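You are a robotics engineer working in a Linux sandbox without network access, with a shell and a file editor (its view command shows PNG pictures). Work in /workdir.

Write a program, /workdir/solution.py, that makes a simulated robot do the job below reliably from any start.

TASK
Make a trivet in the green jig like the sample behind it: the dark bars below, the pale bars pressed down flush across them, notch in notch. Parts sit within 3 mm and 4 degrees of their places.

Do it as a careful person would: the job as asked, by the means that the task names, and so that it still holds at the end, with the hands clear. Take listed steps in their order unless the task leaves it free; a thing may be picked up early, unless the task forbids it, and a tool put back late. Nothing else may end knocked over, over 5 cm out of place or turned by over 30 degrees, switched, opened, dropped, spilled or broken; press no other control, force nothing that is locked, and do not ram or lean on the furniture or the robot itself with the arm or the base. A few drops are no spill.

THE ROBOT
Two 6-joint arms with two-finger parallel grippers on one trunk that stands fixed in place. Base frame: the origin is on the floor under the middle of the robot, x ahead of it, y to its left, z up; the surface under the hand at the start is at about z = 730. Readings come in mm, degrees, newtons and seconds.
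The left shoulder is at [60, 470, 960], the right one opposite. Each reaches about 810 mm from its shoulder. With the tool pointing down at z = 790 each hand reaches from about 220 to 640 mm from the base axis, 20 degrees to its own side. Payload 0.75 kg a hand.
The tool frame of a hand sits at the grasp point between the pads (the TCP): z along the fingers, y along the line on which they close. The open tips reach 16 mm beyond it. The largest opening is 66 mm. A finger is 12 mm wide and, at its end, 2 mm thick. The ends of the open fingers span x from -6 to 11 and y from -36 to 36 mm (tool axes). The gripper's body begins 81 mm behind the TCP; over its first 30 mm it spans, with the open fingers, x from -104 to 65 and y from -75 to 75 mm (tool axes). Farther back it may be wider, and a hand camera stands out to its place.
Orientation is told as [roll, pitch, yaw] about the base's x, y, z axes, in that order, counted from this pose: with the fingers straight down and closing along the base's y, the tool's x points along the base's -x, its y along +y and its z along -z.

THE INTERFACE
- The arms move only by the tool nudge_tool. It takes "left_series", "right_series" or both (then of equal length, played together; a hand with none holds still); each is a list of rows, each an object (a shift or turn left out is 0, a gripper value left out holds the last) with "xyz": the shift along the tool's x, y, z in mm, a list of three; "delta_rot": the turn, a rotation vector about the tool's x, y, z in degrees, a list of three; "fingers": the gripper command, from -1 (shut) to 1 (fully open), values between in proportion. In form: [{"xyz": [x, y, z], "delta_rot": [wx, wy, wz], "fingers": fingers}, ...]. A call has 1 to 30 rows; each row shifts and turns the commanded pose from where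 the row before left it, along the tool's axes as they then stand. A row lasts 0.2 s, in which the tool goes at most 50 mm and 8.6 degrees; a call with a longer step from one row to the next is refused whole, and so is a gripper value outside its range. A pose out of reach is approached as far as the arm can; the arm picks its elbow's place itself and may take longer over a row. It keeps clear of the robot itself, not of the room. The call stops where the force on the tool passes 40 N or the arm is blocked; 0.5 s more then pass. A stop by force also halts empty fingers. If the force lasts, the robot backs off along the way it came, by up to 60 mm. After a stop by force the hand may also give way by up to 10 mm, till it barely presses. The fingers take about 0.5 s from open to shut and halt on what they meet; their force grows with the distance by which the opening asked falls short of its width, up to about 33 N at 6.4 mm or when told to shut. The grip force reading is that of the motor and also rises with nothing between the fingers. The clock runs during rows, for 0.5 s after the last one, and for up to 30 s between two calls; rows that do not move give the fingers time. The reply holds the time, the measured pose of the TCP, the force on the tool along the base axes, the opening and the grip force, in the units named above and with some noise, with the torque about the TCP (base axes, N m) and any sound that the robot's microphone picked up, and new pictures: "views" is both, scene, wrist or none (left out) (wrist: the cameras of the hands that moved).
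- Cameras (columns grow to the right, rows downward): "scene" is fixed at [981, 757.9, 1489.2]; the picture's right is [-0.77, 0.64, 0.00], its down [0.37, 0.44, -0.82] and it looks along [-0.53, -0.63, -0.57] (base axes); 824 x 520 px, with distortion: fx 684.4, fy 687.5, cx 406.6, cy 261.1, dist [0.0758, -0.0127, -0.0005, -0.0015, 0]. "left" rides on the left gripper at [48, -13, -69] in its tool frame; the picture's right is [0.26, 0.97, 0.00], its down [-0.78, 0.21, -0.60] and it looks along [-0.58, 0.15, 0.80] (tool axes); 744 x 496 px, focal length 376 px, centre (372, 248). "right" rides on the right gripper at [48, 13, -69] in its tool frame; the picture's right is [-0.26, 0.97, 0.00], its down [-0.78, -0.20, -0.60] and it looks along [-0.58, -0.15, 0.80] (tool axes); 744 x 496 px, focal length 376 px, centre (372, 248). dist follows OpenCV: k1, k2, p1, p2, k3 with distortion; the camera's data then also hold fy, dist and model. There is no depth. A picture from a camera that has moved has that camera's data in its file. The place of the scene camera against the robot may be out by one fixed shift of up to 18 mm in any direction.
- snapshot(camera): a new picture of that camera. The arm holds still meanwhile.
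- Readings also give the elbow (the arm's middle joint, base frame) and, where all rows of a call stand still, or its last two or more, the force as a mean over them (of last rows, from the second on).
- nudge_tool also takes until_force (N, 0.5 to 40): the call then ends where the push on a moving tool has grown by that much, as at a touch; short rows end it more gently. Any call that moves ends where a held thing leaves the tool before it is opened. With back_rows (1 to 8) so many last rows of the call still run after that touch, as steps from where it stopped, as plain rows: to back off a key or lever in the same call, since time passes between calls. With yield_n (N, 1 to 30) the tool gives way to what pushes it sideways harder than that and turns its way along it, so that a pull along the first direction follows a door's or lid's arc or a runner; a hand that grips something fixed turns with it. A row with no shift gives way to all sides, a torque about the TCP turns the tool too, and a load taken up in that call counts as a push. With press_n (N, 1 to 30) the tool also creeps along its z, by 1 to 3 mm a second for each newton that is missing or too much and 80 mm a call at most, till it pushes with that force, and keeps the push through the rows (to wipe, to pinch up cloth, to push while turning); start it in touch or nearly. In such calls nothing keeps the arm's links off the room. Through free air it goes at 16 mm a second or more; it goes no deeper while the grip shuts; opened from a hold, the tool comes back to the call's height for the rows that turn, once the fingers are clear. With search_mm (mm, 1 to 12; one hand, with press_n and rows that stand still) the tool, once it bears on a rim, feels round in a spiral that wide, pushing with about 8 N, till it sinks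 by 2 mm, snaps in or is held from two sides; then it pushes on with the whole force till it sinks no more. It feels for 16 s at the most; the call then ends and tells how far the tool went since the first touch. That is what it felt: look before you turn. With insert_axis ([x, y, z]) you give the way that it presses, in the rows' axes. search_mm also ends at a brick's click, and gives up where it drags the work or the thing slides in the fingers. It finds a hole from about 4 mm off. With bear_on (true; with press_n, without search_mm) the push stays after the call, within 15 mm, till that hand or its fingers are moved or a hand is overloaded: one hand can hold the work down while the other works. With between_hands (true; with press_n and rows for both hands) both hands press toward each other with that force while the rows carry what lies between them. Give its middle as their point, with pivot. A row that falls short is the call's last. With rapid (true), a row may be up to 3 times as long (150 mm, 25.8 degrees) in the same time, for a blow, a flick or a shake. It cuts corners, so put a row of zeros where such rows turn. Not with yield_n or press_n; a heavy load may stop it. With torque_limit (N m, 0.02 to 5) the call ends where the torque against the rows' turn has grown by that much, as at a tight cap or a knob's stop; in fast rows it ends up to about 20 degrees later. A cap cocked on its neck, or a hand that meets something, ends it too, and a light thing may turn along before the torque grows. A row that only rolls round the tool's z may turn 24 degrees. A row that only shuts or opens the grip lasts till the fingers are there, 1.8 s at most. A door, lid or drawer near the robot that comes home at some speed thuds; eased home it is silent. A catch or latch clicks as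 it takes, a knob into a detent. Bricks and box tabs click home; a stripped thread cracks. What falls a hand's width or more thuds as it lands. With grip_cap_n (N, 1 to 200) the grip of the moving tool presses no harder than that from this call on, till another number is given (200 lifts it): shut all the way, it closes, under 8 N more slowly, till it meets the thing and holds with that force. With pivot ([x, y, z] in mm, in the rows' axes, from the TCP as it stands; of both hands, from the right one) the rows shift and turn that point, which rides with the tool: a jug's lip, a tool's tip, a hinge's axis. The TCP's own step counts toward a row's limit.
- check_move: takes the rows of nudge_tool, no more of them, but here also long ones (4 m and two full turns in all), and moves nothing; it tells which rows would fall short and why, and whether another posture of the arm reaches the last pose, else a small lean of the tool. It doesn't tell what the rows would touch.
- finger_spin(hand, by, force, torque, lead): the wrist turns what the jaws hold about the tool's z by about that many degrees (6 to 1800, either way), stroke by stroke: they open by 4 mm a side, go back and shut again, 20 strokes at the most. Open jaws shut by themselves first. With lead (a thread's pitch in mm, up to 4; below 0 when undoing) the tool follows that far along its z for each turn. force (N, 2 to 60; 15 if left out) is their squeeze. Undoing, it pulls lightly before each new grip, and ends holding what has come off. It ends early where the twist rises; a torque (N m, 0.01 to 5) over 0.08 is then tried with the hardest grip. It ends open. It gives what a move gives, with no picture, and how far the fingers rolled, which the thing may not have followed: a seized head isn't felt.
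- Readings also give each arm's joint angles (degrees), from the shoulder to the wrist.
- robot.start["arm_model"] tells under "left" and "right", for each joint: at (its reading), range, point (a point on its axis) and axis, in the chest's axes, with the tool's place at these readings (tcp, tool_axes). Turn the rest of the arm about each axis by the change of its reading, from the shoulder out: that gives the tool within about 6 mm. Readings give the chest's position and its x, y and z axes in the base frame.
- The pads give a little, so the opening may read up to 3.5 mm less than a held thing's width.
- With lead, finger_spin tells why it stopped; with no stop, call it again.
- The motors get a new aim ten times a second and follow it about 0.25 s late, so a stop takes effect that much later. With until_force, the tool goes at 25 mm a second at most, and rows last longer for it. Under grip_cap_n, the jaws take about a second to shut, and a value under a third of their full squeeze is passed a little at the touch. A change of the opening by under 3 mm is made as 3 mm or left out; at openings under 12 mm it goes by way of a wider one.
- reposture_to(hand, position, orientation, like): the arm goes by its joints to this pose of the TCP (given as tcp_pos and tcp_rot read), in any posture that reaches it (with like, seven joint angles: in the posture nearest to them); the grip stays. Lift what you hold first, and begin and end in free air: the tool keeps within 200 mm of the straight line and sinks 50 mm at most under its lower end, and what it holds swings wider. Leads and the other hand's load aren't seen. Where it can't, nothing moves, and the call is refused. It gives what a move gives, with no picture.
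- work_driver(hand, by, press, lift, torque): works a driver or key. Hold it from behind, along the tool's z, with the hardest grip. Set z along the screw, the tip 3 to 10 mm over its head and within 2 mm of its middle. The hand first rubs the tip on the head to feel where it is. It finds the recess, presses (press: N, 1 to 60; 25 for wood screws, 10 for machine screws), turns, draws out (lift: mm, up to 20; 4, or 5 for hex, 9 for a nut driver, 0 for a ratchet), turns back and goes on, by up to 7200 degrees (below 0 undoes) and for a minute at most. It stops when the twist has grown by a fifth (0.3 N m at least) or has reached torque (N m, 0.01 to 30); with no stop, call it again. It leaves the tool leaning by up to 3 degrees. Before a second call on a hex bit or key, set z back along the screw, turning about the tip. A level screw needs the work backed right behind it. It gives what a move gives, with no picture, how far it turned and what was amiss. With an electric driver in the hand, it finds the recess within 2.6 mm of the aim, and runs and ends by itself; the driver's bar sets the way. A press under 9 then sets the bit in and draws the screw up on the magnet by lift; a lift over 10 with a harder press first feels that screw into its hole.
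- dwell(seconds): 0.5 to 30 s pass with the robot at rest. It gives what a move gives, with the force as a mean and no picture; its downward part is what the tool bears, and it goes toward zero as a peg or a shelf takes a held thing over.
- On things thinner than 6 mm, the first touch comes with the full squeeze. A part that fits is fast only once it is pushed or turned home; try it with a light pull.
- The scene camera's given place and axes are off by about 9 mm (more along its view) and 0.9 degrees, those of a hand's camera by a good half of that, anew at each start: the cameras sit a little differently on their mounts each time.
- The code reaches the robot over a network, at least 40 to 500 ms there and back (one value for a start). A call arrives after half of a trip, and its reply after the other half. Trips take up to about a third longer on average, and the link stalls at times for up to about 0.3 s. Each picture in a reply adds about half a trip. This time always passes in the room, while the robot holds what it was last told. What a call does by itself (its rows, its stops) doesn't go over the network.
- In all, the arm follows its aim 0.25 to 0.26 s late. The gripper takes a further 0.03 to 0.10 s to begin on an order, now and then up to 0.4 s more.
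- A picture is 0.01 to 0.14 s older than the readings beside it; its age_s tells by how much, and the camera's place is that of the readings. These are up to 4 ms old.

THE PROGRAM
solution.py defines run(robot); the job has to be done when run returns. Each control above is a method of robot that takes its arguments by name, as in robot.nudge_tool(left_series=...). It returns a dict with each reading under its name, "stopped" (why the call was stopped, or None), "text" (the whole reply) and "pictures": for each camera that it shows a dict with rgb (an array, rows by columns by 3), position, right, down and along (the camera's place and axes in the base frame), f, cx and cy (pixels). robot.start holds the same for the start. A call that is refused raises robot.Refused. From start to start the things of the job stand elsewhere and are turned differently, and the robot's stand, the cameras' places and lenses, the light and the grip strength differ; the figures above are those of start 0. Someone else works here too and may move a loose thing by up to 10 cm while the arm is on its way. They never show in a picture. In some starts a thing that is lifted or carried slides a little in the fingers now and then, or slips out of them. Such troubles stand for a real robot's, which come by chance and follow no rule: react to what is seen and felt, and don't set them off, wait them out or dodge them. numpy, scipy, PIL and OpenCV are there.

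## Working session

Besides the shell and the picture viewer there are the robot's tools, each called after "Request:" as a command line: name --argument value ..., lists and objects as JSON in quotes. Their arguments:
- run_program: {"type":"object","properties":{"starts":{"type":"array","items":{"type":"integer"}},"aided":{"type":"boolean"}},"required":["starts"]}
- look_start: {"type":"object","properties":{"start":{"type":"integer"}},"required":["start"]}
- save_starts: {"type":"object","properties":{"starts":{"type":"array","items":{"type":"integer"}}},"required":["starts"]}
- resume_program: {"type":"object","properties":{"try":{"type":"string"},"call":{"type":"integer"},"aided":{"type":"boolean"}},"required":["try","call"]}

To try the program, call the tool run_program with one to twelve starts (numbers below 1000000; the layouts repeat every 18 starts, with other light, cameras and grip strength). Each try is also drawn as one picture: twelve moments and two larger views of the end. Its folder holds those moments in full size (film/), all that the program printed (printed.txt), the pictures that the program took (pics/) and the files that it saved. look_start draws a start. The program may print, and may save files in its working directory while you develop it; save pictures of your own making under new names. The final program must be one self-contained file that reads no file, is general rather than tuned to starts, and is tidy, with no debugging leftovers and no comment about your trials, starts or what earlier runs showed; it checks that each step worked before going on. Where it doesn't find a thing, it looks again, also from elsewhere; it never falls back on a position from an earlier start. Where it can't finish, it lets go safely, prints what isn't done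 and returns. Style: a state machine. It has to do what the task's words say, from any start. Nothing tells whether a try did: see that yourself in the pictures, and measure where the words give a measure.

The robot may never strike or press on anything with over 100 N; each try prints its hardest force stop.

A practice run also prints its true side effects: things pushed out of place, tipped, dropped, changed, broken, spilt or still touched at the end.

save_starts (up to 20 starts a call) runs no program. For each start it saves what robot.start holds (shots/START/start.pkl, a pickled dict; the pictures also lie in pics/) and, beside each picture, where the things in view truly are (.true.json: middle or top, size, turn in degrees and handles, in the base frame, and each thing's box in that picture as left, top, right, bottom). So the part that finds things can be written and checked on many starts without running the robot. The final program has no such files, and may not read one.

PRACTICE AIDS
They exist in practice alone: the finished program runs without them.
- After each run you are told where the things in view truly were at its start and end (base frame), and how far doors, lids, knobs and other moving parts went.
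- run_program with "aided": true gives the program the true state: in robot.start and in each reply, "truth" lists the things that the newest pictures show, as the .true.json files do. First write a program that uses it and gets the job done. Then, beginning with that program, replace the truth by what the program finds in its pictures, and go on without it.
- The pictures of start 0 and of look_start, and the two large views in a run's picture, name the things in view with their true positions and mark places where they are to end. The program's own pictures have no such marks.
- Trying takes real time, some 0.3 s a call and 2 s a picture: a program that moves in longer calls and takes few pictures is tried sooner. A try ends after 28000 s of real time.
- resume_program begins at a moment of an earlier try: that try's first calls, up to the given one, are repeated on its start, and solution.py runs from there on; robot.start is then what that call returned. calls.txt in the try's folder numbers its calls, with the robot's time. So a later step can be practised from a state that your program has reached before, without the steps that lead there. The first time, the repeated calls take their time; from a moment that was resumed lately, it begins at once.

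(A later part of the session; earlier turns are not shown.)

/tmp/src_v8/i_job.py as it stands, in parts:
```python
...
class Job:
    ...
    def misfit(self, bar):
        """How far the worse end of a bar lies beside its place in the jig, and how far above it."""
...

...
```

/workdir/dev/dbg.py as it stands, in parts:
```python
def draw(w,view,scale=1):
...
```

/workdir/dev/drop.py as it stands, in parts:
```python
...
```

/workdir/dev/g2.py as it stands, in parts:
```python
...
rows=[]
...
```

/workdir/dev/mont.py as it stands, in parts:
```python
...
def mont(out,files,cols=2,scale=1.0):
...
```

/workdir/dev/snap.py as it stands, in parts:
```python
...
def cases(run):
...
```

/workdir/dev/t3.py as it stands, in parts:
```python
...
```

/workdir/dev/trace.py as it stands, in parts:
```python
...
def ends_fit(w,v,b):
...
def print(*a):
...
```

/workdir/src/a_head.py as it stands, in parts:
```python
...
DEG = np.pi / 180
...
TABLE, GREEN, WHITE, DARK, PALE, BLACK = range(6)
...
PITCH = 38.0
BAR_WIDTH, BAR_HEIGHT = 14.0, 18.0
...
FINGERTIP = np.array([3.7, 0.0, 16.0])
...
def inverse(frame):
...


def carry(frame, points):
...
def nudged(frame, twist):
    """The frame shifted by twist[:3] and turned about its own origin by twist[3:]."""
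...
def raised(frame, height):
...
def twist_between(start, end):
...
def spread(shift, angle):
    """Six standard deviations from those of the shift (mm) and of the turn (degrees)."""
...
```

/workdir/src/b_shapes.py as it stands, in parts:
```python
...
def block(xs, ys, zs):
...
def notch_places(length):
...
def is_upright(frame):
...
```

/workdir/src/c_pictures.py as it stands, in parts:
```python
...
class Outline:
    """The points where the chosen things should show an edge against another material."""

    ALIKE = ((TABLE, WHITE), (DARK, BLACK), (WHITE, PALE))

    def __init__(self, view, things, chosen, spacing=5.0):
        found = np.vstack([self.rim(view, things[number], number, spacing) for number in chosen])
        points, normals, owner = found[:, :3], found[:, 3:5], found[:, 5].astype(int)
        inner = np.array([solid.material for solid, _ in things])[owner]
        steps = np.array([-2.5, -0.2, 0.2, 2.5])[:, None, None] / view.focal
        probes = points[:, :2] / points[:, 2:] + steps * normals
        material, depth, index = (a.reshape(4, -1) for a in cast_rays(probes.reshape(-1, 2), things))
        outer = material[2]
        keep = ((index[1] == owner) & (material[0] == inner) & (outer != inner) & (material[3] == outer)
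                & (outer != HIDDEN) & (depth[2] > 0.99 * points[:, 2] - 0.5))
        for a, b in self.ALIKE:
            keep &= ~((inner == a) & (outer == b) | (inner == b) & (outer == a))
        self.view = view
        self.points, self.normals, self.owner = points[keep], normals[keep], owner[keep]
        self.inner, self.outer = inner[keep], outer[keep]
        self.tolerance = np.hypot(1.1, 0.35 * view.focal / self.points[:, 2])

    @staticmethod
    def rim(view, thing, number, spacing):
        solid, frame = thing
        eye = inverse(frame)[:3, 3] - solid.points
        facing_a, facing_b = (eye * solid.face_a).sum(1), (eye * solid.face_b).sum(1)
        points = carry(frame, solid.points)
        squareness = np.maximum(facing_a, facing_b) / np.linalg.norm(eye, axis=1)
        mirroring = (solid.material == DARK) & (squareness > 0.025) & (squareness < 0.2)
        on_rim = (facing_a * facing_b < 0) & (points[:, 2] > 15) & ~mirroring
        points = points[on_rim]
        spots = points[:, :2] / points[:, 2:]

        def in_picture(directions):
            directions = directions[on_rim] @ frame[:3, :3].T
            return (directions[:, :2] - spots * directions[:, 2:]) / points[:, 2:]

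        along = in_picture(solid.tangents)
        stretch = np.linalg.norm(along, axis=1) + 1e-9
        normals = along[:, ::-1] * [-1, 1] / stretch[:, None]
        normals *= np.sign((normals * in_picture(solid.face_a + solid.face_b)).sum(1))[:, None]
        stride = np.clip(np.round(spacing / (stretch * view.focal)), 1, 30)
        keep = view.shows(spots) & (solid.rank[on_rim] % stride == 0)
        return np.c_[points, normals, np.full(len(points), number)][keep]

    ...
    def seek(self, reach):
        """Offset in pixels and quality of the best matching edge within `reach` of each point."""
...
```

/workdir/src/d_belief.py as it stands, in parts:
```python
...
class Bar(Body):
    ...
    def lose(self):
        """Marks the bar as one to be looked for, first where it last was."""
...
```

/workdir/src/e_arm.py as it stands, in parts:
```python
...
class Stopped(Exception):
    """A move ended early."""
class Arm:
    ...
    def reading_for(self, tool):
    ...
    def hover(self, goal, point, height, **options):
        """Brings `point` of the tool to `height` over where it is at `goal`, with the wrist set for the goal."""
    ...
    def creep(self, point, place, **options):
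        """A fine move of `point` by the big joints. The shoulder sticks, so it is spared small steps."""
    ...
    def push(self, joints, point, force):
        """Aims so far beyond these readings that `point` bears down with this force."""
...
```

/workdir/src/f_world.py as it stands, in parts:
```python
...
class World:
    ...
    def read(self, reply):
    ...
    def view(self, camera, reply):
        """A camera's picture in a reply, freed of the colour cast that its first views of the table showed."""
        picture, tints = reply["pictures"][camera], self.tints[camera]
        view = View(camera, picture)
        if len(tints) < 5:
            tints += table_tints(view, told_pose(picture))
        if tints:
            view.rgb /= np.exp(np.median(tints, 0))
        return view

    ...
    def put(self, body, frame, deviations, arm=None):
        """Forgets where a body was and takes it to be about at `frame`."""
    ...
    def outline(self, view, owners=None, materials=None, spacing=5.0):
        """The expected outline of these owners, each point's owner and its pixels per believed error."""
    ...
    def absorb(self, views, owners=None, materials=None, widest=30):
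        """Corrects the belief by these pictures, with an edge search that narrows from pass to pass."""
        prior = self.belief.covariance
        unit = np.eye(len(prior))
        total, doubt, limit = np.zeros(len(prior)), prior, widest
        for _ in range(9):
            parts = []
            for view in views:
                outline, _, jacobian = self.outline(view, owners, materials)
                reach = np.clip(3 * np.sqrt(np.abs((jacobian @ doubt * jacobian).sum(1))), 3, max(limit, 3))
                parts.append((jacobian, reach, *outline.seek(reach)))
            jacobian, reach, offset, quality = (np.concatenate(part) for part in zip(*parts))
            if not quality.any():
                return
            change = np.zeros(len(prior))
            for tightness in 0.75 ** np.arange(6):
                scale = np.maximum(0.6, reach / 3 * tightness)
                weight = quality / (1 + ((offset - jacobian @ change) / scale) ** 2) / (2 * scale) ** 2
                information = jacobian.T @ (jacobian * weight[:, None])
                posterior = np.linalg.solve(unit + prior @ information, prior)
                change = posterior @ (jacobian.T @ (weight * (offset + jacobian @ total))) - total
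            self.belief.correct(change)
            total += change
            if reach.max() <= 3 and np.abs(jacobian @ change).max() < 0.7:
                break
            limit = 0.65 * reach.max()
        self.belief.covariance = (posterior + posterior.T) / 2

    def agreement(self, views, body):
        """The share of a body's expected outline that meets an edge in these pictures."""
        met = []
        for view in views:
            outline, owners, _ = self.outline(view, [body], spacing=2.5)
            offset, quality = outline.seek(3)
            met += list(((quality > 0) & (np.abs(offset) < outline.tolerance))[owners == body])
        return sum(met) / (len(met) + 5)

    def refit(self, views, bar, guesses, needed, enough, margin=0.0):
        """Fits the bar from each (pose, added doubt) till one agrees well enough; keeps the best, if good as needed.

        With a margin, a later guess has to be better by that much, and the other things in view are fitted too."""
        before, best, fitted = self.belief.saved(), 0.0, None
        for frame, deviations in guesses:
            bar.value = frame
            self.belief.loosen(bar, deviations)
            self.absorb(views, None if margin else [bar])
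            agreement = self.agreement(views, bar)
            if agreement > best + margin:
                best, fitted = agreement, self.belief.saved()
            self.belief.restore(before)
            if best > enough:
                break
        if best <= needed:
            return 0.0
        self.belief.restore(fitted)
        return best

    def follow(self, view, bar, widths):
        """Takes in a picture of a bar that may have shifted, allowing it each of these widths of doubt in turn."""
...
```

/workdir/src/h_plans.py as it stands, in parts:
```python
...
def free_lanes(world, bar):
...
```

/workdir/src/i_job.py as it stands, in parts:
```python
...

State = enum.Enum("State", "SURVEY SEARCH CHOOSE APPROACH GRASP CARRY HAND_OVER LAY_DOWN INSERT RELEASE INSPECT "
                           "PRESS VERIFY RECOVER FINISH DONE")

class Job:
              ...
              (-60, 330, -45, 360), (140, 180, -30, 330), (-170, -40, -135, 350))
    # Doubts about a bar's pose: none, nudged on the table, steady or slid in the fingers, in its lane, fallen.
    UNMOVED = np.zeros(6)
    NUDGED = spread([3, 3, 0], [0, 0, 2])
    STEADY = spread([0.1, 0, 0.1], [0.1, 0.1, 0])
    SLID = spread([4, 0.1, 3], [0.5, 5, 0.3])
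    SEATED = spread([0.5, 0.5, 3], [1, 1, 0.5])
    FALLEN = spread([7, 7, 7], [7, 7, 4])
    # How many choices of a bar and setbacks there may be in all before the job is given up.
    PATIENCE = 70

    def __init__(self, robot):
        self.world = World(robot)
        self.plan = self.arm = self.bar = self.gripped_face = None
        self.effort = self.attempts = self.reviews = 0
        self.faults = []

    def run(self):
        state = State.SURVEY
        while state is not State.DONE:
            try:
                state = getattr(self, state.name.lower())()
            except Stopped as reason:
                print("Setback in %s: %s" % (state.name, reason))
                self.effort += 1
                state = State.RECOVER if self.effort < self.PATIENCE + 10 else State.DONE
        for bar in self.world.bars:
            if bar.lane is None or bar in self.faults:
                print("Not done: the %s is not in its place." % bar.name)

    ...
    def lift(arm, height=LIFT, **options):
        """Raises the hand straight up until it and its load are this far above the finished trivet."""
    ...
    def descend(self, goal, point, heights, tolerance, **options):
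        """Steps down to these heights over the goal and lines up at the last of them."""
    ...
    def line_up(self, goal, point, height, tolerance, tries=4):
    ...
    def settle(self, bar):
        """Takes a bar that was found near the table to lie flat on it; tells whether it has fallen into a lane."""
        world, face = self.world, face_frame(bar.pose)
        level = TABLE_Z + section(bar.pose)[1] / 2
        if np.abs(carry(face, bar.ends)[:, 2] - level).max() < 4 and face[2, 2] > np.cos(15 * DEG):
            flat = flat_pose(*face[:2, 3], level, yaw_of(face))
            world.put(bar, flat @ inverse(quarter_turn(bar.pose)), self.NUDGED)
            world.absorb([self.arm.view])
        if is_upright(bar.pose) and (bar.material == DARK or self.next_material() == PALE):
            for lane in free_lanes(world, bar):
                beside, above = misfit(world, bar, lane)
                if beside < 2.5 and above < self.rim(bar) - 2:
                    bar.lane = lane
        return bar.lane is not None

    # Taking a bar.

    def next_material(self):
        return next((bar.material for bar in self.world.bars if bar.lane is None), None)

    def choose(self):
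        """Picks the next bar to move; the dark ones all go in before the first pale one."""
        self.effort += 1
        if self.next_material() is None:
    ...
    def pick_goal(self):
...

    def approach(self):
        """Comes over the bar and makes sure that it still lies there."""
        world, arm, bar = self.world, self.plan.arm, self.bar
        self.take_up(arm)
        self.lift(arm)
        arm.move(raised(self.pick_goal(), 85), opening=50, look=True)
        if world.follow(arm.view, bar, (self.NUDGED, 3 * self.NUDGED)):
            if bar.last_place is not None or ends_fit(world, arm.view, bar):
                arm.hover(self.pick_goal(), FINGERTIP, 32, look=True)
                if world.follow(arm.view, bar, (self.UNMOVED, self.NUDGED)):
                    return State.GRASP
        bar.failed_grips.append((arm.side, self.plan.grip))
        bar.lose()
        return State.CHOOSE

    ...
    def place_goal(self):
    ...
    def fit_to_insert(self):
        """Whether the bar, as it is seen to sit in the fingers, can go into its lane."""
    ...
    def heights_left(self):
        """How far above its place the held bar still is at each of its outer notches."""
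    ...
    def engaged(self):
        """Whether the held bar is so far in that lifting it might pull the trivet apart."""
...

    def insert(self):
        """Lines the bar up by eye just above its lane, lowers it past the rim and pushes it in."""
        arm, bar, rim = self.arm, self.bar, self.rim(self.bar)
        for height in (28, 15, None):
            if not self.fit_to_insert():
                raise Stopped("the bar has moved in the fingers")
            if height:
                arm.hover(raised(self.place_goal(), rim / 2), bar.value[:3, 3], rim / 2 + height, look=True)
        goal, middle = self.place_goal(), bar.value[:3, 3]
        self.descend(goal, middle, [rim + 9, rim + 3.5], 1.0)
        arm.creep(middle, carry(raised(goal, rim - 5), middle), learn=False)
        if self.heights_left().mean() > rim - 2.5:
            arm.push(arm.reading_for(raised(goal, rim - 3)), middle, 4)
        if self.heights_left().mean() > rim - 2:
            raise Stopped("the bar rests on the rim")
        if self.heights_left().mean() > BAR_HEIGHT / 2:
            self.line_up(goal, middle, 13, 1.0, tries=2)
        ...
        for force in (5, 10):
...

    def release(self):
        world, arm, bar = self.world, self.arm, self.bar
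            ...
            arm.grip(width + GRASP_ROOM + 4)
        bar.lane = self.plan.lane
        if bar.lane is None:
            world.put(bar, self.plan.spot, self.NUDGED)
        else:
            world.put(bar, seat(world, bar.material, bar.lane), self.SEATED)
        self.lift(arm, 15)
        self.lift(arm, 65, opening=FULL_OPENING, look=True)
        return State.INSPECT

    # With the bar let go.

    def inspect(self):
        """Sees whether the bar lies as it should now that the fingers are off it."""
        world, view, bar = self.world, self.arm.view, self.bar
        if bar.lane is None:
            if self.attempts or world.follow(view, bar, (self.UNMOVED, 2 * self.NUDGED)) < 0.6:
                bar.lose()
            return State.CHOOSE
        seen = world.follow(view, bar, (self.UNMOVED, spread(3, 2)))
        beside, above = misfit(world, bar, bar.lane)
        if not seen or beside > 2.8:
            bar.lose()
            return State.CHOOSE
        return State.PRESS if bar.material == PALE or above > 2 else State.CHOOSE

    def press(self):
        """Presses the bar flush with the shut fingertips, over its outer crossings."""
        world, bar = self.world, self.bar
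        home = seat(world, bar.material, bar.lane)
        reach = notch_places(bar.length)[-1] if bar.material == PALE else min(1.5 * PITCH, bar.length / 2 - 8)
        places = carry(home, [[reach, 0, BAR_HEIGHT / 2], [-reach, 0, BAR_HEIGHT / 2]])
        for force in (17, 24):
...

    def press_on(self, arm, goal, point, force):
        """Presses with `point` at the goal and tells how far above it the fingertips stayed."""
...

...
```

```bash
cd /workdir; cat > dev/g3.py <<'E'
from snap import *
ims=[]; D=[]
for f in sorted(glob.glob('/tmp/sn_*.pkl')):
    for s,w,v,b in cases(f[8:-4]):
        if b.material!=DARK or not b.arm: continue
        p=b.value.copy(); r=w.follow(v,b,s['widths']); do,dn=twist_between(p,s['after']),twist_between(p,b.value)
        e=lambda T: np.abs(carry(T,b.ends)-carry(p,b.ends)).max()
        D.append((e(s['after']),e(b.value)))
        if max(D[-1])>2.8 or r<0.7:
            print(f[-6:-4],s['i'],b.length,'old %.2f'%s['r'],do[:3].round(1),(do[3:]/DEG).round(1),'new %.2f'%r,dn[:3].round(1),(dn[3:]/DEG).round(1))
            if r<0.7: ims.append(draw(w,v))
print(np.mean(D,0),np.percentile(D,90,axis=0))
mont('pics/m.png',ims[:6],3,0.8)
E
time dev/py dev/g3.py
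```

```text
38 22 190.0 old 0.78 [-1.   0.2  0.8] [-0.7 -2.4  0.6] new 0.91 [-0. -0.  0.] [ 0.  -0.1  0. ]
38 38 124.0 old 0.83 [-5.   0.3  1.8] [ 0.6 -0.4  0.2] new 0.88 [-0.9 -0.3 -0.6] [0.3 0.4 0.1]
38 60 218.0 old 0.69 [-1.2  0.2 -0.3] [ 0.7 -3.5  0.7] new 0.89 [ 0.3  0.  -1.4] [ 0.3 -1.  -0. ]
38 79 190.0 old 0.87 [-2.3  0.9  3.5] [-1.3 -1.5 -0.1] new 0.95 [-0.4 -0.1 -0.1] [ 0.4  1.  -0. ]
38 80 190.0 old 0.91 [ 1.  -0.7 -1.8] [1.9 1.3 0.4] new 0.86 [-0.4  0.1  0.7] [ 0.5 -0.5  0.3]
39 19 124.0 old 0.87 [-0.2  0.2 -0.2] [ 1.9 -2.9  0.7] new 0.89 [1.1 0.1 0.4] [ 0.7 -0.3  0.4]
39 20 124.0 old 0.74 [ 1.4 -0.   0.8] [-0.3 -0.2  0. ] new 0.69 [ 1.9 -0.   1.8] [-0.4  2.2 -0.2]
39 39 190.0 old 0.86 [ 0.  -0.  -0.2] [-0.1  0.   0. ] new 0.69 [ 0.  -0.  -0.2] [-0.2 -0.   0.1]
39 95 190.0 old 0.91 [-0.7 -0.1  1.1] [0.1 1.5 0.1] new 0.92 [-0.7 -0.1  1.1] [0.1 1.5 0.1]
39 115 124.0 old 0.78 [-1.2  0.2 -0.1] [ 1.9 -2.7  0.8] new 0.91 [ 0.2  0.1 -0. ] [0.6 0.1 0.2]
40 90 218.0 old 0.87 [ 0.4 -0.4 -0.8] [-0.1  6.9  2.1] new 0.89 [ 0.1 -0.1 -1.4] [ 0.4 -0.4  0.1]
40 91 218.0 old 0.85 [ 0.2  0.1 -1.5] [ 0.3 -3.5 -1.2] new 0.64 [-0.   0.  -0.2] [ 0.3 -0.4 -0. ]
40 92 218.0 old 0.72 [-0.3  0.   0.7] [ 0.5 -1.7 -0.1] new 0.86 [-0.3  0.   0.7] [ 0.4 -1.3  0. ]
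43 45 190.0 old 0.86 [-4.7  0.8  4.8] [ 1.7 -5.   1.3] new 0.89 [-0.7 -0.3 -0.5] [ 0.1  0.1 -0.1]
47 75 124.0 old 0.64 [0.1 0.  0. ] [-0.1  0.6  0.1] new 0.69 [-0.   0.1  0.3] [-0.9  1.6 -0.2]
47 112 190.0 old 0.96 [0.7 0.  1.8] [ 0.   2.4 -0.1] new 0.94 [0.3 0.  1.9] [-0.1  2.5 -0.1]
47 131 190.0 old 0.67 [ 0.   0.  -0.1] [0.1 0.  0. ] new 0.67 [ 0.   0.  -0.1] [0. 0. 0.]
49 81 190.0 old 0.89 [-0.  0.  0.] [-0. -0.  0.] new 0.00 [0. 0. 0.] [0. 0. 0.]
49 102 124.0 old 0.89 [ 0.   0.  -0.1] [ 0.1  0.1 -0. ] new 0.91 [-0.2 -0.2 -1.2] [-0.2 -1.8  0.3]
49 103 124.0 old 0.81 [ 0.  -0.  -0.1] [0.1 0.  0. ] new 0.91 [-0.2 -0.2 -1.1] [-0.3 -1.9  0.4]
51 22 124.0 old 0.90 [ 2.2 -0.1  0.1] [-2.   2.2 -0.1] new 0.89 [ 1.2 -0.   1.9] [0.4 1.4 0.1]
51 58 218.0 old 0.85 [-0.1 -0.1  0.7] [ 1.1 -0.5  0.4] new 0.78 [ 0.8 -0.1  1. ] [ 0.9 -1.1  0.5]
51 100 190.0 old 0.85 [-2.3  0.7  4.9] [-0.2  2.2  0.3] new 0.96 [-0.5 -0.3  1.3] [ 0.5  3.9 -0.3]
51 101 190.0 old 0.93 [ 0.8 -0.3 -1.6] [ 0.7  0.8 -0.3] new 0.90 [-0.1  0.   0.2] [ 0.4 -0.1  0. ]
[1.09 0.78] [2.79 1.92]
real	0m52.313s
user	0m51.489s
sys	0m0.673s
```

View /workdir/pics/m.png

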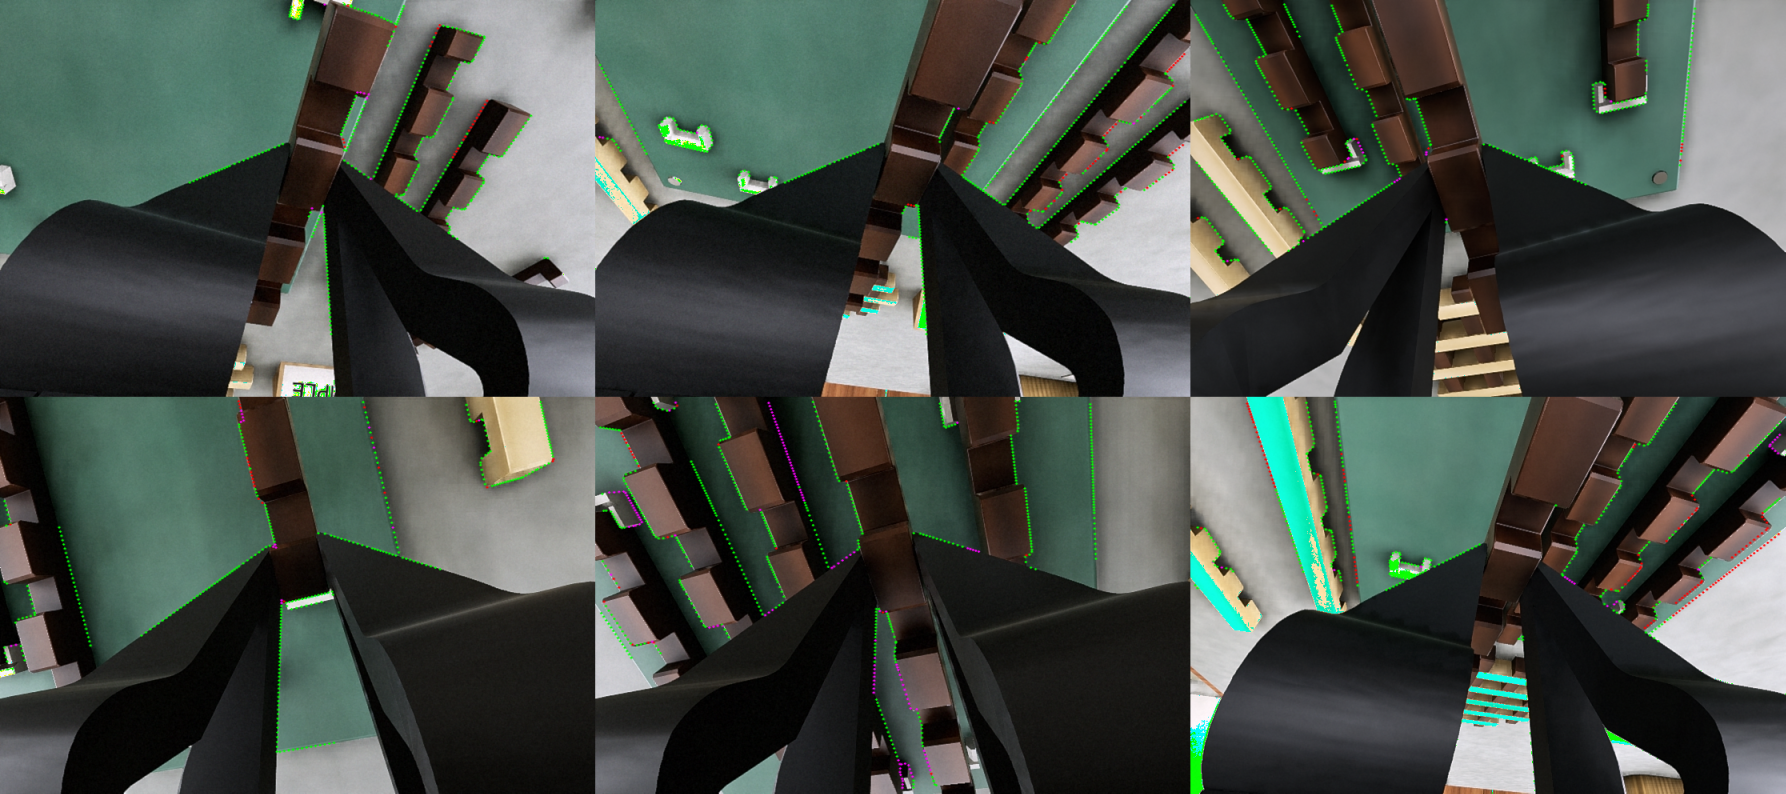

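```bash
cd /workdir; python3 - <<'E'
p='src/c_pictures.py'; s=open(p).read()
s=s.replace('''        squareness = np.maximum(facing_a, facing_b) / np.linalg.norm(eye, axis=1)
        mirroring = (solid.material == DARK) & (squareness > 0.025) & (squareness < 0.2)
        on_rim = (facing_a * facing_b < 0) & (points[:, 2] > 15) & ~mirroring
        points = points[on_rim]
''','''        on_rim = (facing_a * facing_b < 0) & (points[:, 2] > 15)
        squareness = (np.maximum(facing_a, facing_b) / np.linalg.norm(eye, axis=1))[on_rim]
        mirror = BAR_HEIGHT * squareness * ((solid.material == DARK) & (squareness > 0.025) & (squareness < 0.2))
        points = points[on_rim]
''')
s=s.replace('''np.c_[points, normals, np.full(len(points), number)][keep]''','''np.c_[points, normals, np.full(len(points), number), mirror][keep]''')
s=s.replace('''        self.tolerance = np.hypot(1.1, 0.35 * view.focal / self.points[:, 2])
''','''        mirror, magnification = found[keep, 6], view.focal / self.points[:, 2]
        self.sharp = mirror == 0
        self.tolerance = np.hypot(1.1, (0.35 + mirror) * magnification)
''')
s=s.replace('''    """The points where the chosen things should show an edge against another material."""
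''','''    """The points where the chosen things should show an edge against another material.

    A dark face at a grazing angle mirrors what lies behind it, so its edge may show anywhere across it."""
''')
open(p,'w').write(s)
p='src/f_world.py'; s=open(p).read()
s=s.replace('''                parts.append((jacobian, reach, *outline.seek(reach)))
''','''                offset, quality = outline.seek(reach)
                parts.append((jacobian, reach, offset, quality * outline.sharp))
''')
s=s.replace('''            offset, quality = outline.seek(3)
''','''            offset, quality = outline.seek(np.maximum(outline.tolerance, 3))
''')
s=s.replace('''            view.rgb /= np.exp(np.median(tints, 0))
''','''            tint = np.median(tints, 0)
            view.rgb = np.minimum(view.rgb * np.exp(tint.max() - tint), 255, dtype=np.float32)
''')
open(p,'w').write(s)
E
(dev/py dev/g3.py > /tmp/g3.out &) ; time dev/py dev/g2.py; sleep 5; cat /tmp/g3.out
```

```text
38 #13 0.68>0.90 0.1mm | #14 0.61>0.90 0.2mm | #22h 0.78>0.93 1.0mm | #38h 0.83>0.92 4.1mm | #40h 0.68>0.85 0.0mm | #50 0.61>0.70 0.3mm | #51 0.61>0.79 0.2mm | #58h 0.72>0.94 0.0mm | #60h 0.69>0.66 1.2mm | #72 0.66>0.67 0.1mm | #73 0.52>0.90 0.3mm | #79h 0.87>0.97 3.7mm | #80h 0.91>0.89 2.5mm
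39 #13 0.72>0.90 2.9mm | #14 0.51>0.72 0.0mm | #19h 0.87>0.95 1.2mm | #32 0.73>0.93 0.2mm | #33 0.62>0.87 0.1mm | #49 0.77>0.93 0.1mm | #50 0.61>0.92 0.7mm | #51 0.77>0.98 0.1mm | #72 0.64>0.80 0.0mm | #73 0.58>0.84 0.1mm | #109 0.79>0.94 2.7mm | #115h 0.78>0.95 1.4mm
40 #18 0.56>0.92 0.1mm | #19 0.52>0.81 0.0mm | #62 0.57>0.85 0.1mm | #63 0.55>0.78 0.0mm | #72h 0.76>0.94 0.0mm | #73h 0.65>0.87 0.0mm | #91h 0.85>0.86 1.3mm | #93h 0.61>0.62 0.0mm | #101 0.92>0.96 1.8mm | #103 0.75>0.91 0.6mm | #104 0.70>0.94 0.2mm | #121 0.44>0.82 0.9mm | #122 0.00>0.90 0.6mm | #131 0.54>0.61 0.0mm | #132 0.51>0.84 0.0mm | #149 0.75>0.93 0.3mm
43 #14 0.70>0.89 0.2mm | #34 0.00>0.48 7.1mm | #39 0.69>0.88 0.2mm | #40 0.68>0.87 0.2mm | #45h 0.86>0.92 5.3mm | #46h 0.69>0.91 0.0mm | #106 0.42>0.89 0.1mm
47 #37 0.00>0.00 0.0mm | #66 0.69>0.95 0.1mm | #73h 0.72>0.89 0.2mm | #74h 0.62>0.78 0.2mm | #75h 0.64>0.67 0.2mm
49 #15 0.65>0.84 0.1mm | #16 0.57>0.82 0.1mm | #36 0.73>0.89 0.1mm | #37 0.61>0.82 0.0mm | #55 0.79>0.98 1.0mm | #62h 0.69>0.95 0.2mm | #73 0.90>0.86 1.3mm | #74 0.63>0.83 0.3mm | #75 0.60>0.81 0.1mm | #92 0.59>0.82 0.0mm | #93 0.50>0.81 0.0mm | #113 0.86>0.94 2.7mm
50 #23 0.77>0.97 1.4mm | #24 0.00>0.00 0.0mm | #77 0.71>0.95 0.3mm | #82h 0.00>0.89 1.3mm | #83h 0.00>0.97 1.3mm
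51 #15 0.81>0.88 3.1mm | #22h 0.90>0.93 1.8mm | #52 0.58>0.88 0.2mm | #100h 0.85>0.86 3.4mm | #101h 0.93>0.92 1.7mm
0 0 34 [ 0.8   0.9  -0.04 -0.03  0.08  0.05  0.    0.  ] [0.18 0.2  0.33 0.15 0.05 0.04]
0 1 89 [ 0.79  0.89 -0.07  0.14  0.08 -0.04  0.01 -0.01] [0.19 0.56 0.38 0.33 0.07 0.06]
1 0 44 [ 0.87  0.89 -0.01  0.04 -0.   -0.12 -0.06 -0.05] [0.07 0.1  0.25 0.37 1.25 0.36]
1 1 102 [ 0.87  0.92  0.18 -0.06 -0.12  0.17  0.19 -0.04] [0.7  0.22 0.86 0.57 0.86 0.22]
38 22 190.0 old 0.78 [-1.   0.2  0.8] [-0.7 -2.4  0.6] new 0.93 [-0. -0.  0.] [ 0.  -0.1  0. ]
38 38 124.0 old 0.83 [-5.   0.3  1.8] [ 0.6 -0.4  0.2] new 0.92 [-0.9 -0.3 -0.6] [0.3 0.4 0.1]
38 60 218.0 old 0.69 [-1.2  0.2 -0.3] [ 0.7 -3.5  0.7] new 0.66 [ 0.  -0.  -0.4] [ 0.1 -0.   0. ]
38 79 190.0 old 0.87 [-2.3  0.9  3.5] [-1.3 -1.5 -0.1] new 0.97 [-0.4 -0.1 -0.1] [ 0.4  1.  -0. ]
38 80 190.0 old 0.91 [ 1.  -0.7 -1.8] [1.9 1.3 0.4] new 0.89 [-0.4  0.1  0.7] [ 0.5 -0.5  0.3]
39 19 124.0 old 0.87 [-0.2  0.2 -0.2] [ 1.9 -2.9  0.7] new 0.95 [1.1 0.1 0.4] [ 0.7 -0.3  0.4]
39 20 124.0 old 0.74 [ 1.4 -0.   0.8] [-0.3 -0.2  0. ] new 0.80 [ 1.9 -0.   1.8] [-0.3  2.2 -0.2]
39 95 190.0 old 0.91 [-0.7 -0.1  1.1] [0.1 1.5 0.1] new 0.92 [-0.7 -0.1  1.1] [0.1 1.5 0.1]
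39 115 124.0 old 0.78 [-1.2  0.2 -0.1] [ 1.9 -2.7  0.8] new 0.95 [ 0.2  0.1 -0. ] [0.6 0.1 0.2]
40 90 218.0 old 0.87 [ 0.4 -0.4 -0.8] [-0.1  6.9  2.1] new 0.94 [ 0.1 -0.1 -1.4] [ 0.4 -0.4  0.1]
40 91 218.0 old 0.85 [ 0.2  0.1 -1.5] [ 0.3 -3.5 -1.2] new 0.86 [-0.   0.  -0.2] [ 0.3 -0.4 -0. ]
40 92 218.0 old 0.72 [-0.3  0.   0.7] [ 0.5 -1.7 -0.1] new 0.83 [-0.3  0.   0.7] [ 0.4 -1.3  0. ]
40 93 218.0 old 0.61 [ 0.   0.  -0.1] [ 0.1 -0.2 -0.1] new 0.62 [ 0.   0.  -0.1] [ 0.1 -0.  -0. ]
43 45 190.0 old 0.86 [-4.7  0.8  4.8] [ 1.7 -5.   1.3] new 0.92 [-0.7 -0.3 -0.5] [ 0.1  0.1 -0.1]
47 75 124.0 old 0.64 [0.1 0.  0. ] [-0.1  0.6  0.1] new 0.67 [-0.   0.   0.3] [-0.3  1.3 -0.1]
47 112 190.0 old 0.96 [0.7 0.  1.8] [ 0.   2.4 -0.1] new 0.95 [0.2 0.1 2. ] [ 0.1  2.5 -0.1]
51 22 124.0 old 0.90 [ 2.2 -0.1  0.1] [-2.   2.2 -0.1] new 0.93 [ 1.2 -0.   1.9] [0.4 1.4 0.1]
51 58 218.0 old 0.85 [-0.1 -0.1  0.7] [ 1.1 -0.5  0.4] new 0.88 [ 0.8 -0.2  1.1] [ 1.5 -1.2  0.7]
51 100 190.0 old 0.85 [-2.3  0.7  4.9] [-0.2  2.2  0.3] new 0.86 [-0.1 -0.3  1.5] [0.9 2.  0.2]
51 101 190.0 old 0.93 [ 0.8 -0.3 -1.6] [ 0.7  0.8 -0.3] new 0.92 [-0.1  0.   0.2] [ 0.4 -0.1  0. ]
[1.09 0.67] [2.79 1.6 ]
real	1m16.870s
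user	1m15.383s
sys	0m0.764s
```

```bash
cd /workdir; python3 - <<'E'
p='src/f_world.py'; s=open(p).read()
old=s[s.index("        met = []\n"):s.index("    def refit(")]
new='''        met, expected = 0.0, 5.0
        for view in views:
            outline, owners, _ = self.outline(view, [body], spacing=2.5)
            offset, quality = outline.seek(np.maximum(outline.tolerance, 3))
            weight = np.where(outline.sharp, 1.0, 0.3) * (owners == body)
            met += weight @ ((quality > 0) & (np.abs(offset) < outline.tolerance))
            expected += weight.sum()
        return met / expected

'''
s=s.replace(old,new); open(p,'w').write(s)
E
cat > dev/g4.py <<'E'
from snap import *
ims=[]; A=[]
for f in sorted(glob.glob('/tmp/sn_*.pkl')):
    for s,w,v,b in cases(f[8:-4]):
        r=w.follow(v,b,s['widths']); A.append((b.arm is not None,r))
        if r<0.72:
            print(f[-6:-4],s['i'],b.name,b.arm is not None,'old %.2f new %.2f'%(s['r'],r)); ims.append((r,draw(w,v)))
A=np.array(A)
for h in (0,1): print(h,np.percentile(A[A[:,0]==h,1],[3,10,25,50]))
mont('pics/m.png',[i for r,i in sorted(ims,key=lambda t:t[0])][:9],3,0.8)
E
time dev/py dev/g4.py
```

```text
38 72 dark 190 mm bar False old 0.66 new 0.67
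38 116 pale 124 mm bar False old 0.00 new 0.00
40 119 dark 190 mm bar False old 0.67 new 0.70
43 34 dark 190 mm bar False old 0.00 new 0.00
47 37 dark 190 mm bar False old 0.00 new 0.00
47 75 dark 124 mm bar True old 0.64 new 0.71
47 131 dark 190 mm bar True old 0.67 new 0.68
50 24 dark 124 mm bar False old 0.00 new 0.00
0 [0.65 0.82 0.88 0.91]
1 [0.75 0.83 0.87 0.91]
real	1m21.455s
user	1m20.329s
sys	0m0.844s
```

View /workdir/pics/m.png

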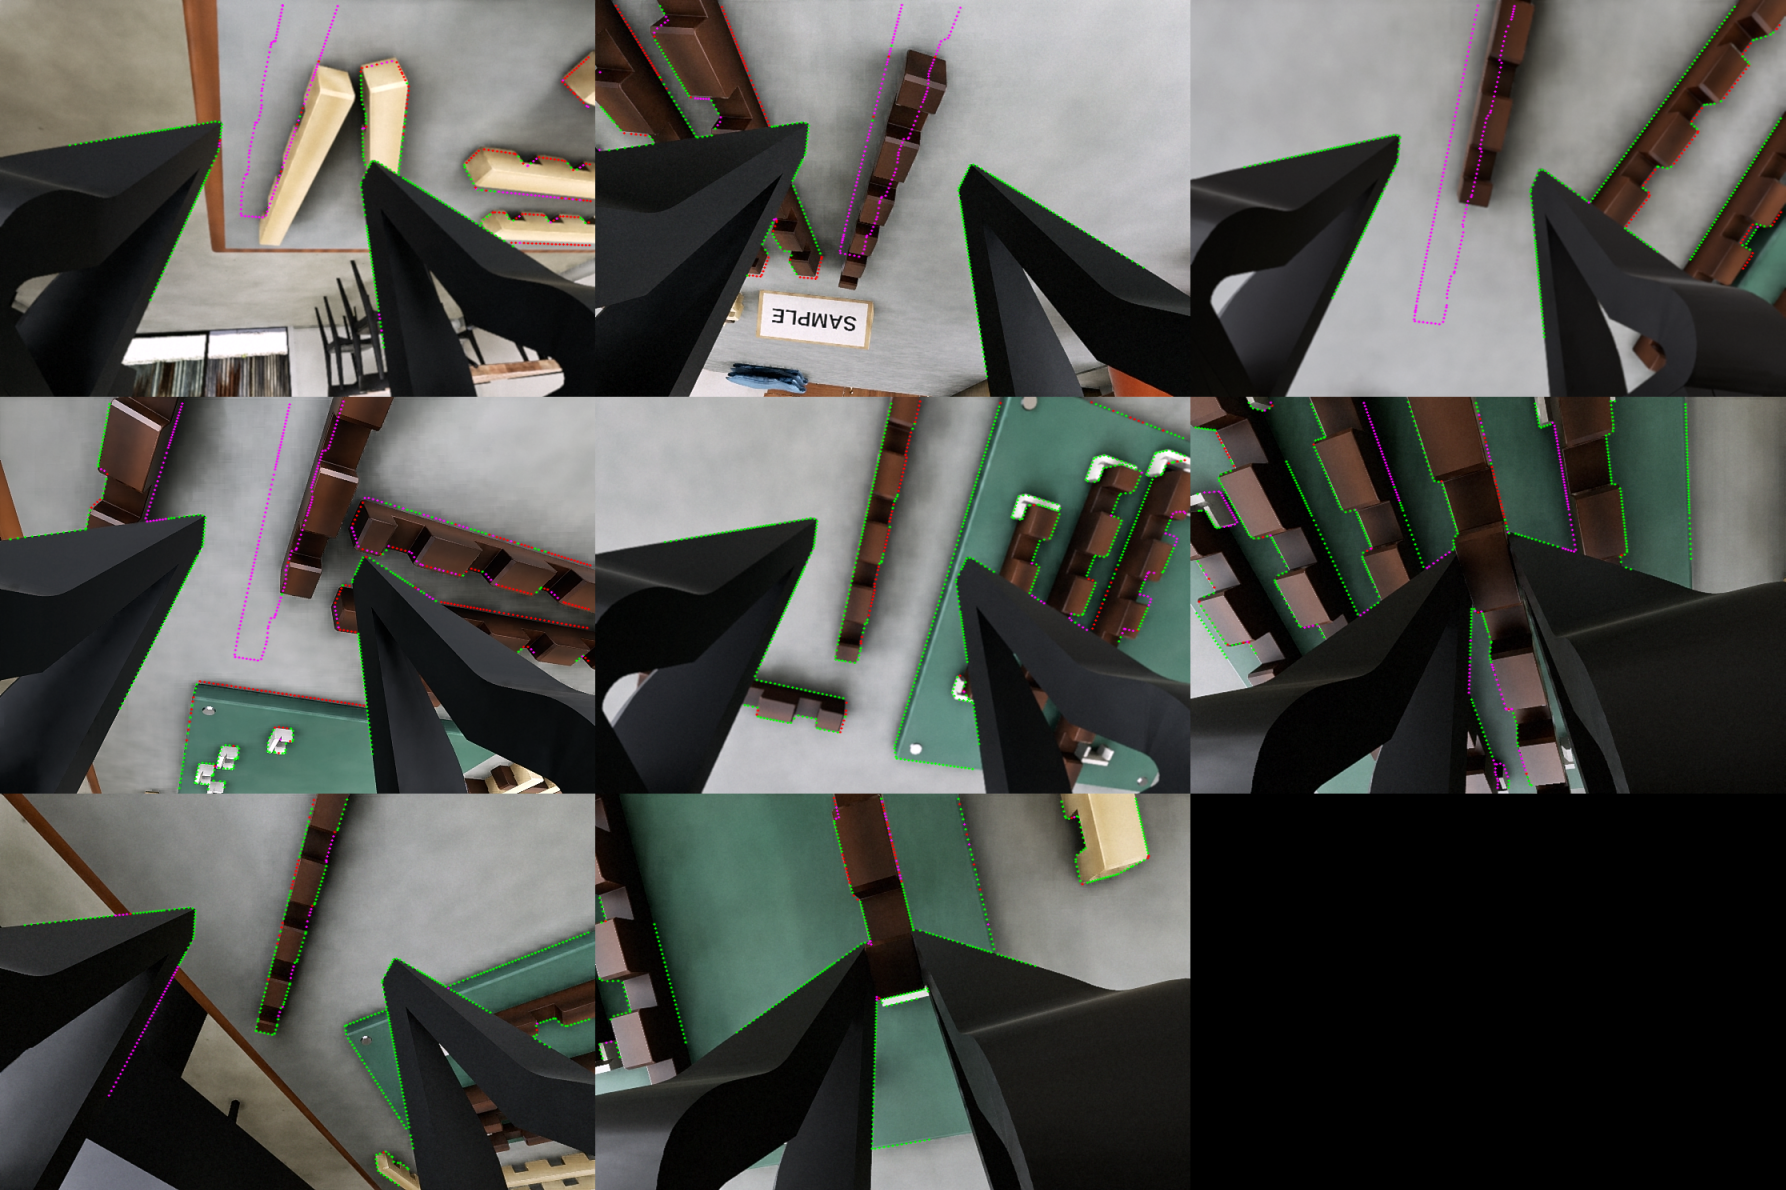

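```bash
cd /workdir; python3 - <<'E'
p='src/i_job.py'; s=open(p).read()
def rep(a,b):
    global s
    assert s.count(a)==1,(s.count(a),a)
    s=s.replace(a,b)
def between(a,b,new):
    global s
    i=s.index(a); j=s.index(b,i); s=s[:i]+new+s[j:]
rep('''    # How many choices of a bar''','''    # Aims for a bar that is going in, in the order of trying: mm away from the shoulder, as the arm gives that way.
    AIMS = (-0.6, -2.0, 0.8, -3.3)
    # How many choices of a bar''')
rep('''        self.faults = []

''','''        self.faults, self.suspects = [], []

''')
between('''        if is_upright(bar.pose) and (bar.material == DARK or self.next_material() == PALE):''','''    # Taking a bar.''','''        if is_upright(bar.pose) and (bar.material == DARK or self.next_material() == PALE):
            lowest = carry(inverse(world.jig.pose) @ bar.pose, bar.ends)[:, 2].min() - BAR_HEIGHT / 2
            for lane in free_lanes(world, bar):
                beside, above = misfit(world, bar, lane)
                wedged = bar.material == PALE and beside < 6 and lowest < 5
                if wedged or beside < 2.5 and above < self.rim(bar) - 2 and not bar.jammed:
                    bar.lane = lane
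        return bar.lane is not None

''')
rep('''        self.effort += 1
        if self.next_material() is None:''','''        self.effort += 1
        if self.suspects:
            self.bar = self.suspects.pop()
            return State.PRESS
        if self.next_material() is None:''')
between('''        if world.follow(arm.view, bar, (self.NUDGED, 3 * self.NUDGED)):''','''        bar.failed_grips.append((arm.side, self.plan.grip))
        bar.lose()
        return State.CHOOSE''','''        if self.still_there((self.NUDGED, 3 * self.NUDGED)):
            arm.hover(self.pick_goal(), FINGERTIP, 32, look=True)
            if self.still_there((self.UNMOVED, self.NUDGED)):
                return State.GRASP
''')
rep('''    def approach(self):
        """Comes over the bar and makes sure that it still lies there."""
        world, arm, bar = self.world, self.plan.arm, self.bar
''','''    def still_there(self, widths):
        world, view, bar = self.world, self.arm.view, self.bar
        agreement = world.follow(view, bar, widths)
        return agreement > 0.8 and bar.last_place is not None or agreement > 0 and ends_fit(world, view, bar)

    def approach(self):
        """Comes over the bar and makes sure that it still lies there."""
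        arm, bar = self.plan.arm, self.bar
''')
between('''    def insert(self):''','''    def release(self):''','''    def aimed(self, shift):
        goal = self.place_goal()
        outward = np.r_[(goal[:3, 3] - self.arm.chain.shoulder)[:2], 0, 0, 0, 0]
        return nudged(goal, shift * outward / np.linalg.norm(outward))

    def insert(self):
        """Lines the bar up by eye just above its lane and lowers it past the rim."""
        arm, bar, rim = self.arm, self.bar, self.rim(self.bar)
        for height in (28, 15, None):
            if not self.fit_to_insert():
                raise Stopped("the bar has moved in the fingers")
            if height:
                arm.hover(raised(self.place_goal(), rim / 2), bar.value[:3, 3], rim / 2 + height, look=True)
        goal, middle = self.aimed(self.AIMS[0]), bar.value[:3, 3]
        self.descend(goal, middle, [rim + 9, rim + 3.5], 1.0)
        arm.creep(middle, carry(raised(goal, rim - 5), middle), learn=False)
        if self.heights_left().mean() > rim - 2.5:
            arm.push(arm.reading_for(raised(goal, rim - 3)), middle, 4)
        if self.heights_left().mean() > rim - 2:
            raise Stopped("the bar rests on the rim")
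        return State.SEAT

    def seat(self):
        """Pushes the bar in. Where it hangs in the mouths of the notches, it is eased off and aimed a little aside."""
        arm, middle, mouth = self.arm, self.bar.value[:3, 3], BAR_HEIGHT / 2
        for number, goal in enumerate(map(self.aimed, self.AIMS)):
            if number:
                arm.creep(middle, carry(raised(goal, mouth + 4), middle), learn=False)
            if self.heights_left().mean() > mouth:
                self.line_up(goal, middle, mouth + 4, 1.0, tries=2)
                arm.creep(middle, carry(raised(goal, mouth - 3), middle), learn=False)
            if 2 < self.heights_left().mean() < mouth + 3:
                arm.push(arm.reading_for(goal), middle, 5)
            if np.abs(self.heights_left() - mouth).max() > 2.5:
                break
        if 2 < self.heights_left().mean() < mouth + 3:
            arm.push(arm.reading_for(goal), middle, 10)
        if not self.engaged():
            raise Stopped("the bar did not go down")
        return State.RELEASE

''')
rep('''LAY_DOWN INSERT RELEASE INSPECT "
                           "PRESS''','''LAY_DOWN INSERT SEAT RELEASE "
                           "INSPECT PRESS''')
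rep('''        bar.lane = self.plan.lane
''','''        bar.lane, bar.jammed = self.plan.lane, False
''')
between('''        if bar.lane is None:
            if self.attempts or world.follow''','''    def press_on(''','''        if bar.lane is None:
            if self.attempts or world.follow(view, bar, (self.UNMOVED, 2 * self.NUDGED)) < 0.6:
                bar.lose()
            return State.VERIFY if self.attempts > 1 else State.CHOOSE
        if world.follow(view, bar, (self.UNMOVED, spread(3, 2))) and misfit(world, bar, bar.lane)[0] < 2.8:
            return State.PRESS
        bar.lose()
        return State.CHOOSE

    def press(self):
        """Presses the bar home with the shut fingertips and feels whether both of its ends lie flush."""
        world, bar = self.world, self.bar
        home = home_pose(world, bar.material, bar.lane)
        tooth = min(1.5 * PITCH, bar.length / 2 - 8)
        places = carry(home, block(notch_places(bar.length) if bar.material == PALE else (-tooth, tooth),
                                   [0], [BAR_HEIGHT / 2]))
        places = places[np.argsort(np.linalg.norm(places - self.arm.chain.shoulder, axis=1))[[0, -1]]], places
        heights = self.press_all(places[0], 17)
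        if max(heights) > 1.5:
            lowest = places[0][np.argmin(heights)]
            heights = self.press_all(sorted(places[1], key=lambda place: np.linalg.norm(place - lowest)), 24)
        self.lift(self.arm)
        bar.jammed = not -4 < min(heights) <= max(heights) < 3.5
        if bar.jammed:
            bar.lose()
        else:
            world.put(bar, home, self.SEATED)
        return State.CHOOSE

''')
open(p,'w').write(s)
E
grep -n "seat(" src/*.py dev/trace.py dev/drop.py dev/t3.py | cut -c1-150
```

```text
src/h_plans.py:44:def seat(world, material, lane):
src/h_plans.py:59:    ends = carry(inverse(seat(world, bar.material, lane)) @ bar.pose, bar.ends)
src/h_plans.py:151:    target, rolls = (spot, LEVEL) if lane is None else (seat(world, bar.material, lane), PLACE_ROLLS)
src/i_job.py:285:        target = seat(self.world, self.bar.material, self.plan.lane)
src/i_job.py:391:    def seat(self):
src/i_job.py:423:            world.put(bar, seat(world, bar.material, bar.lane), self.SEATED)
dev/trace.py:36:            g=j.place_goal(); e=carry(self.tool,carry(j.bar.value,j.bar.ends))-carry(g,carry(j.bar.value,j.bar.ends)); e=e@seat(j.worl
dev/t3.py:15:            T.bar.value=T.spot if T.lane is None else seat(w,m,T.lane); T.bar.lane=T.lane
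```

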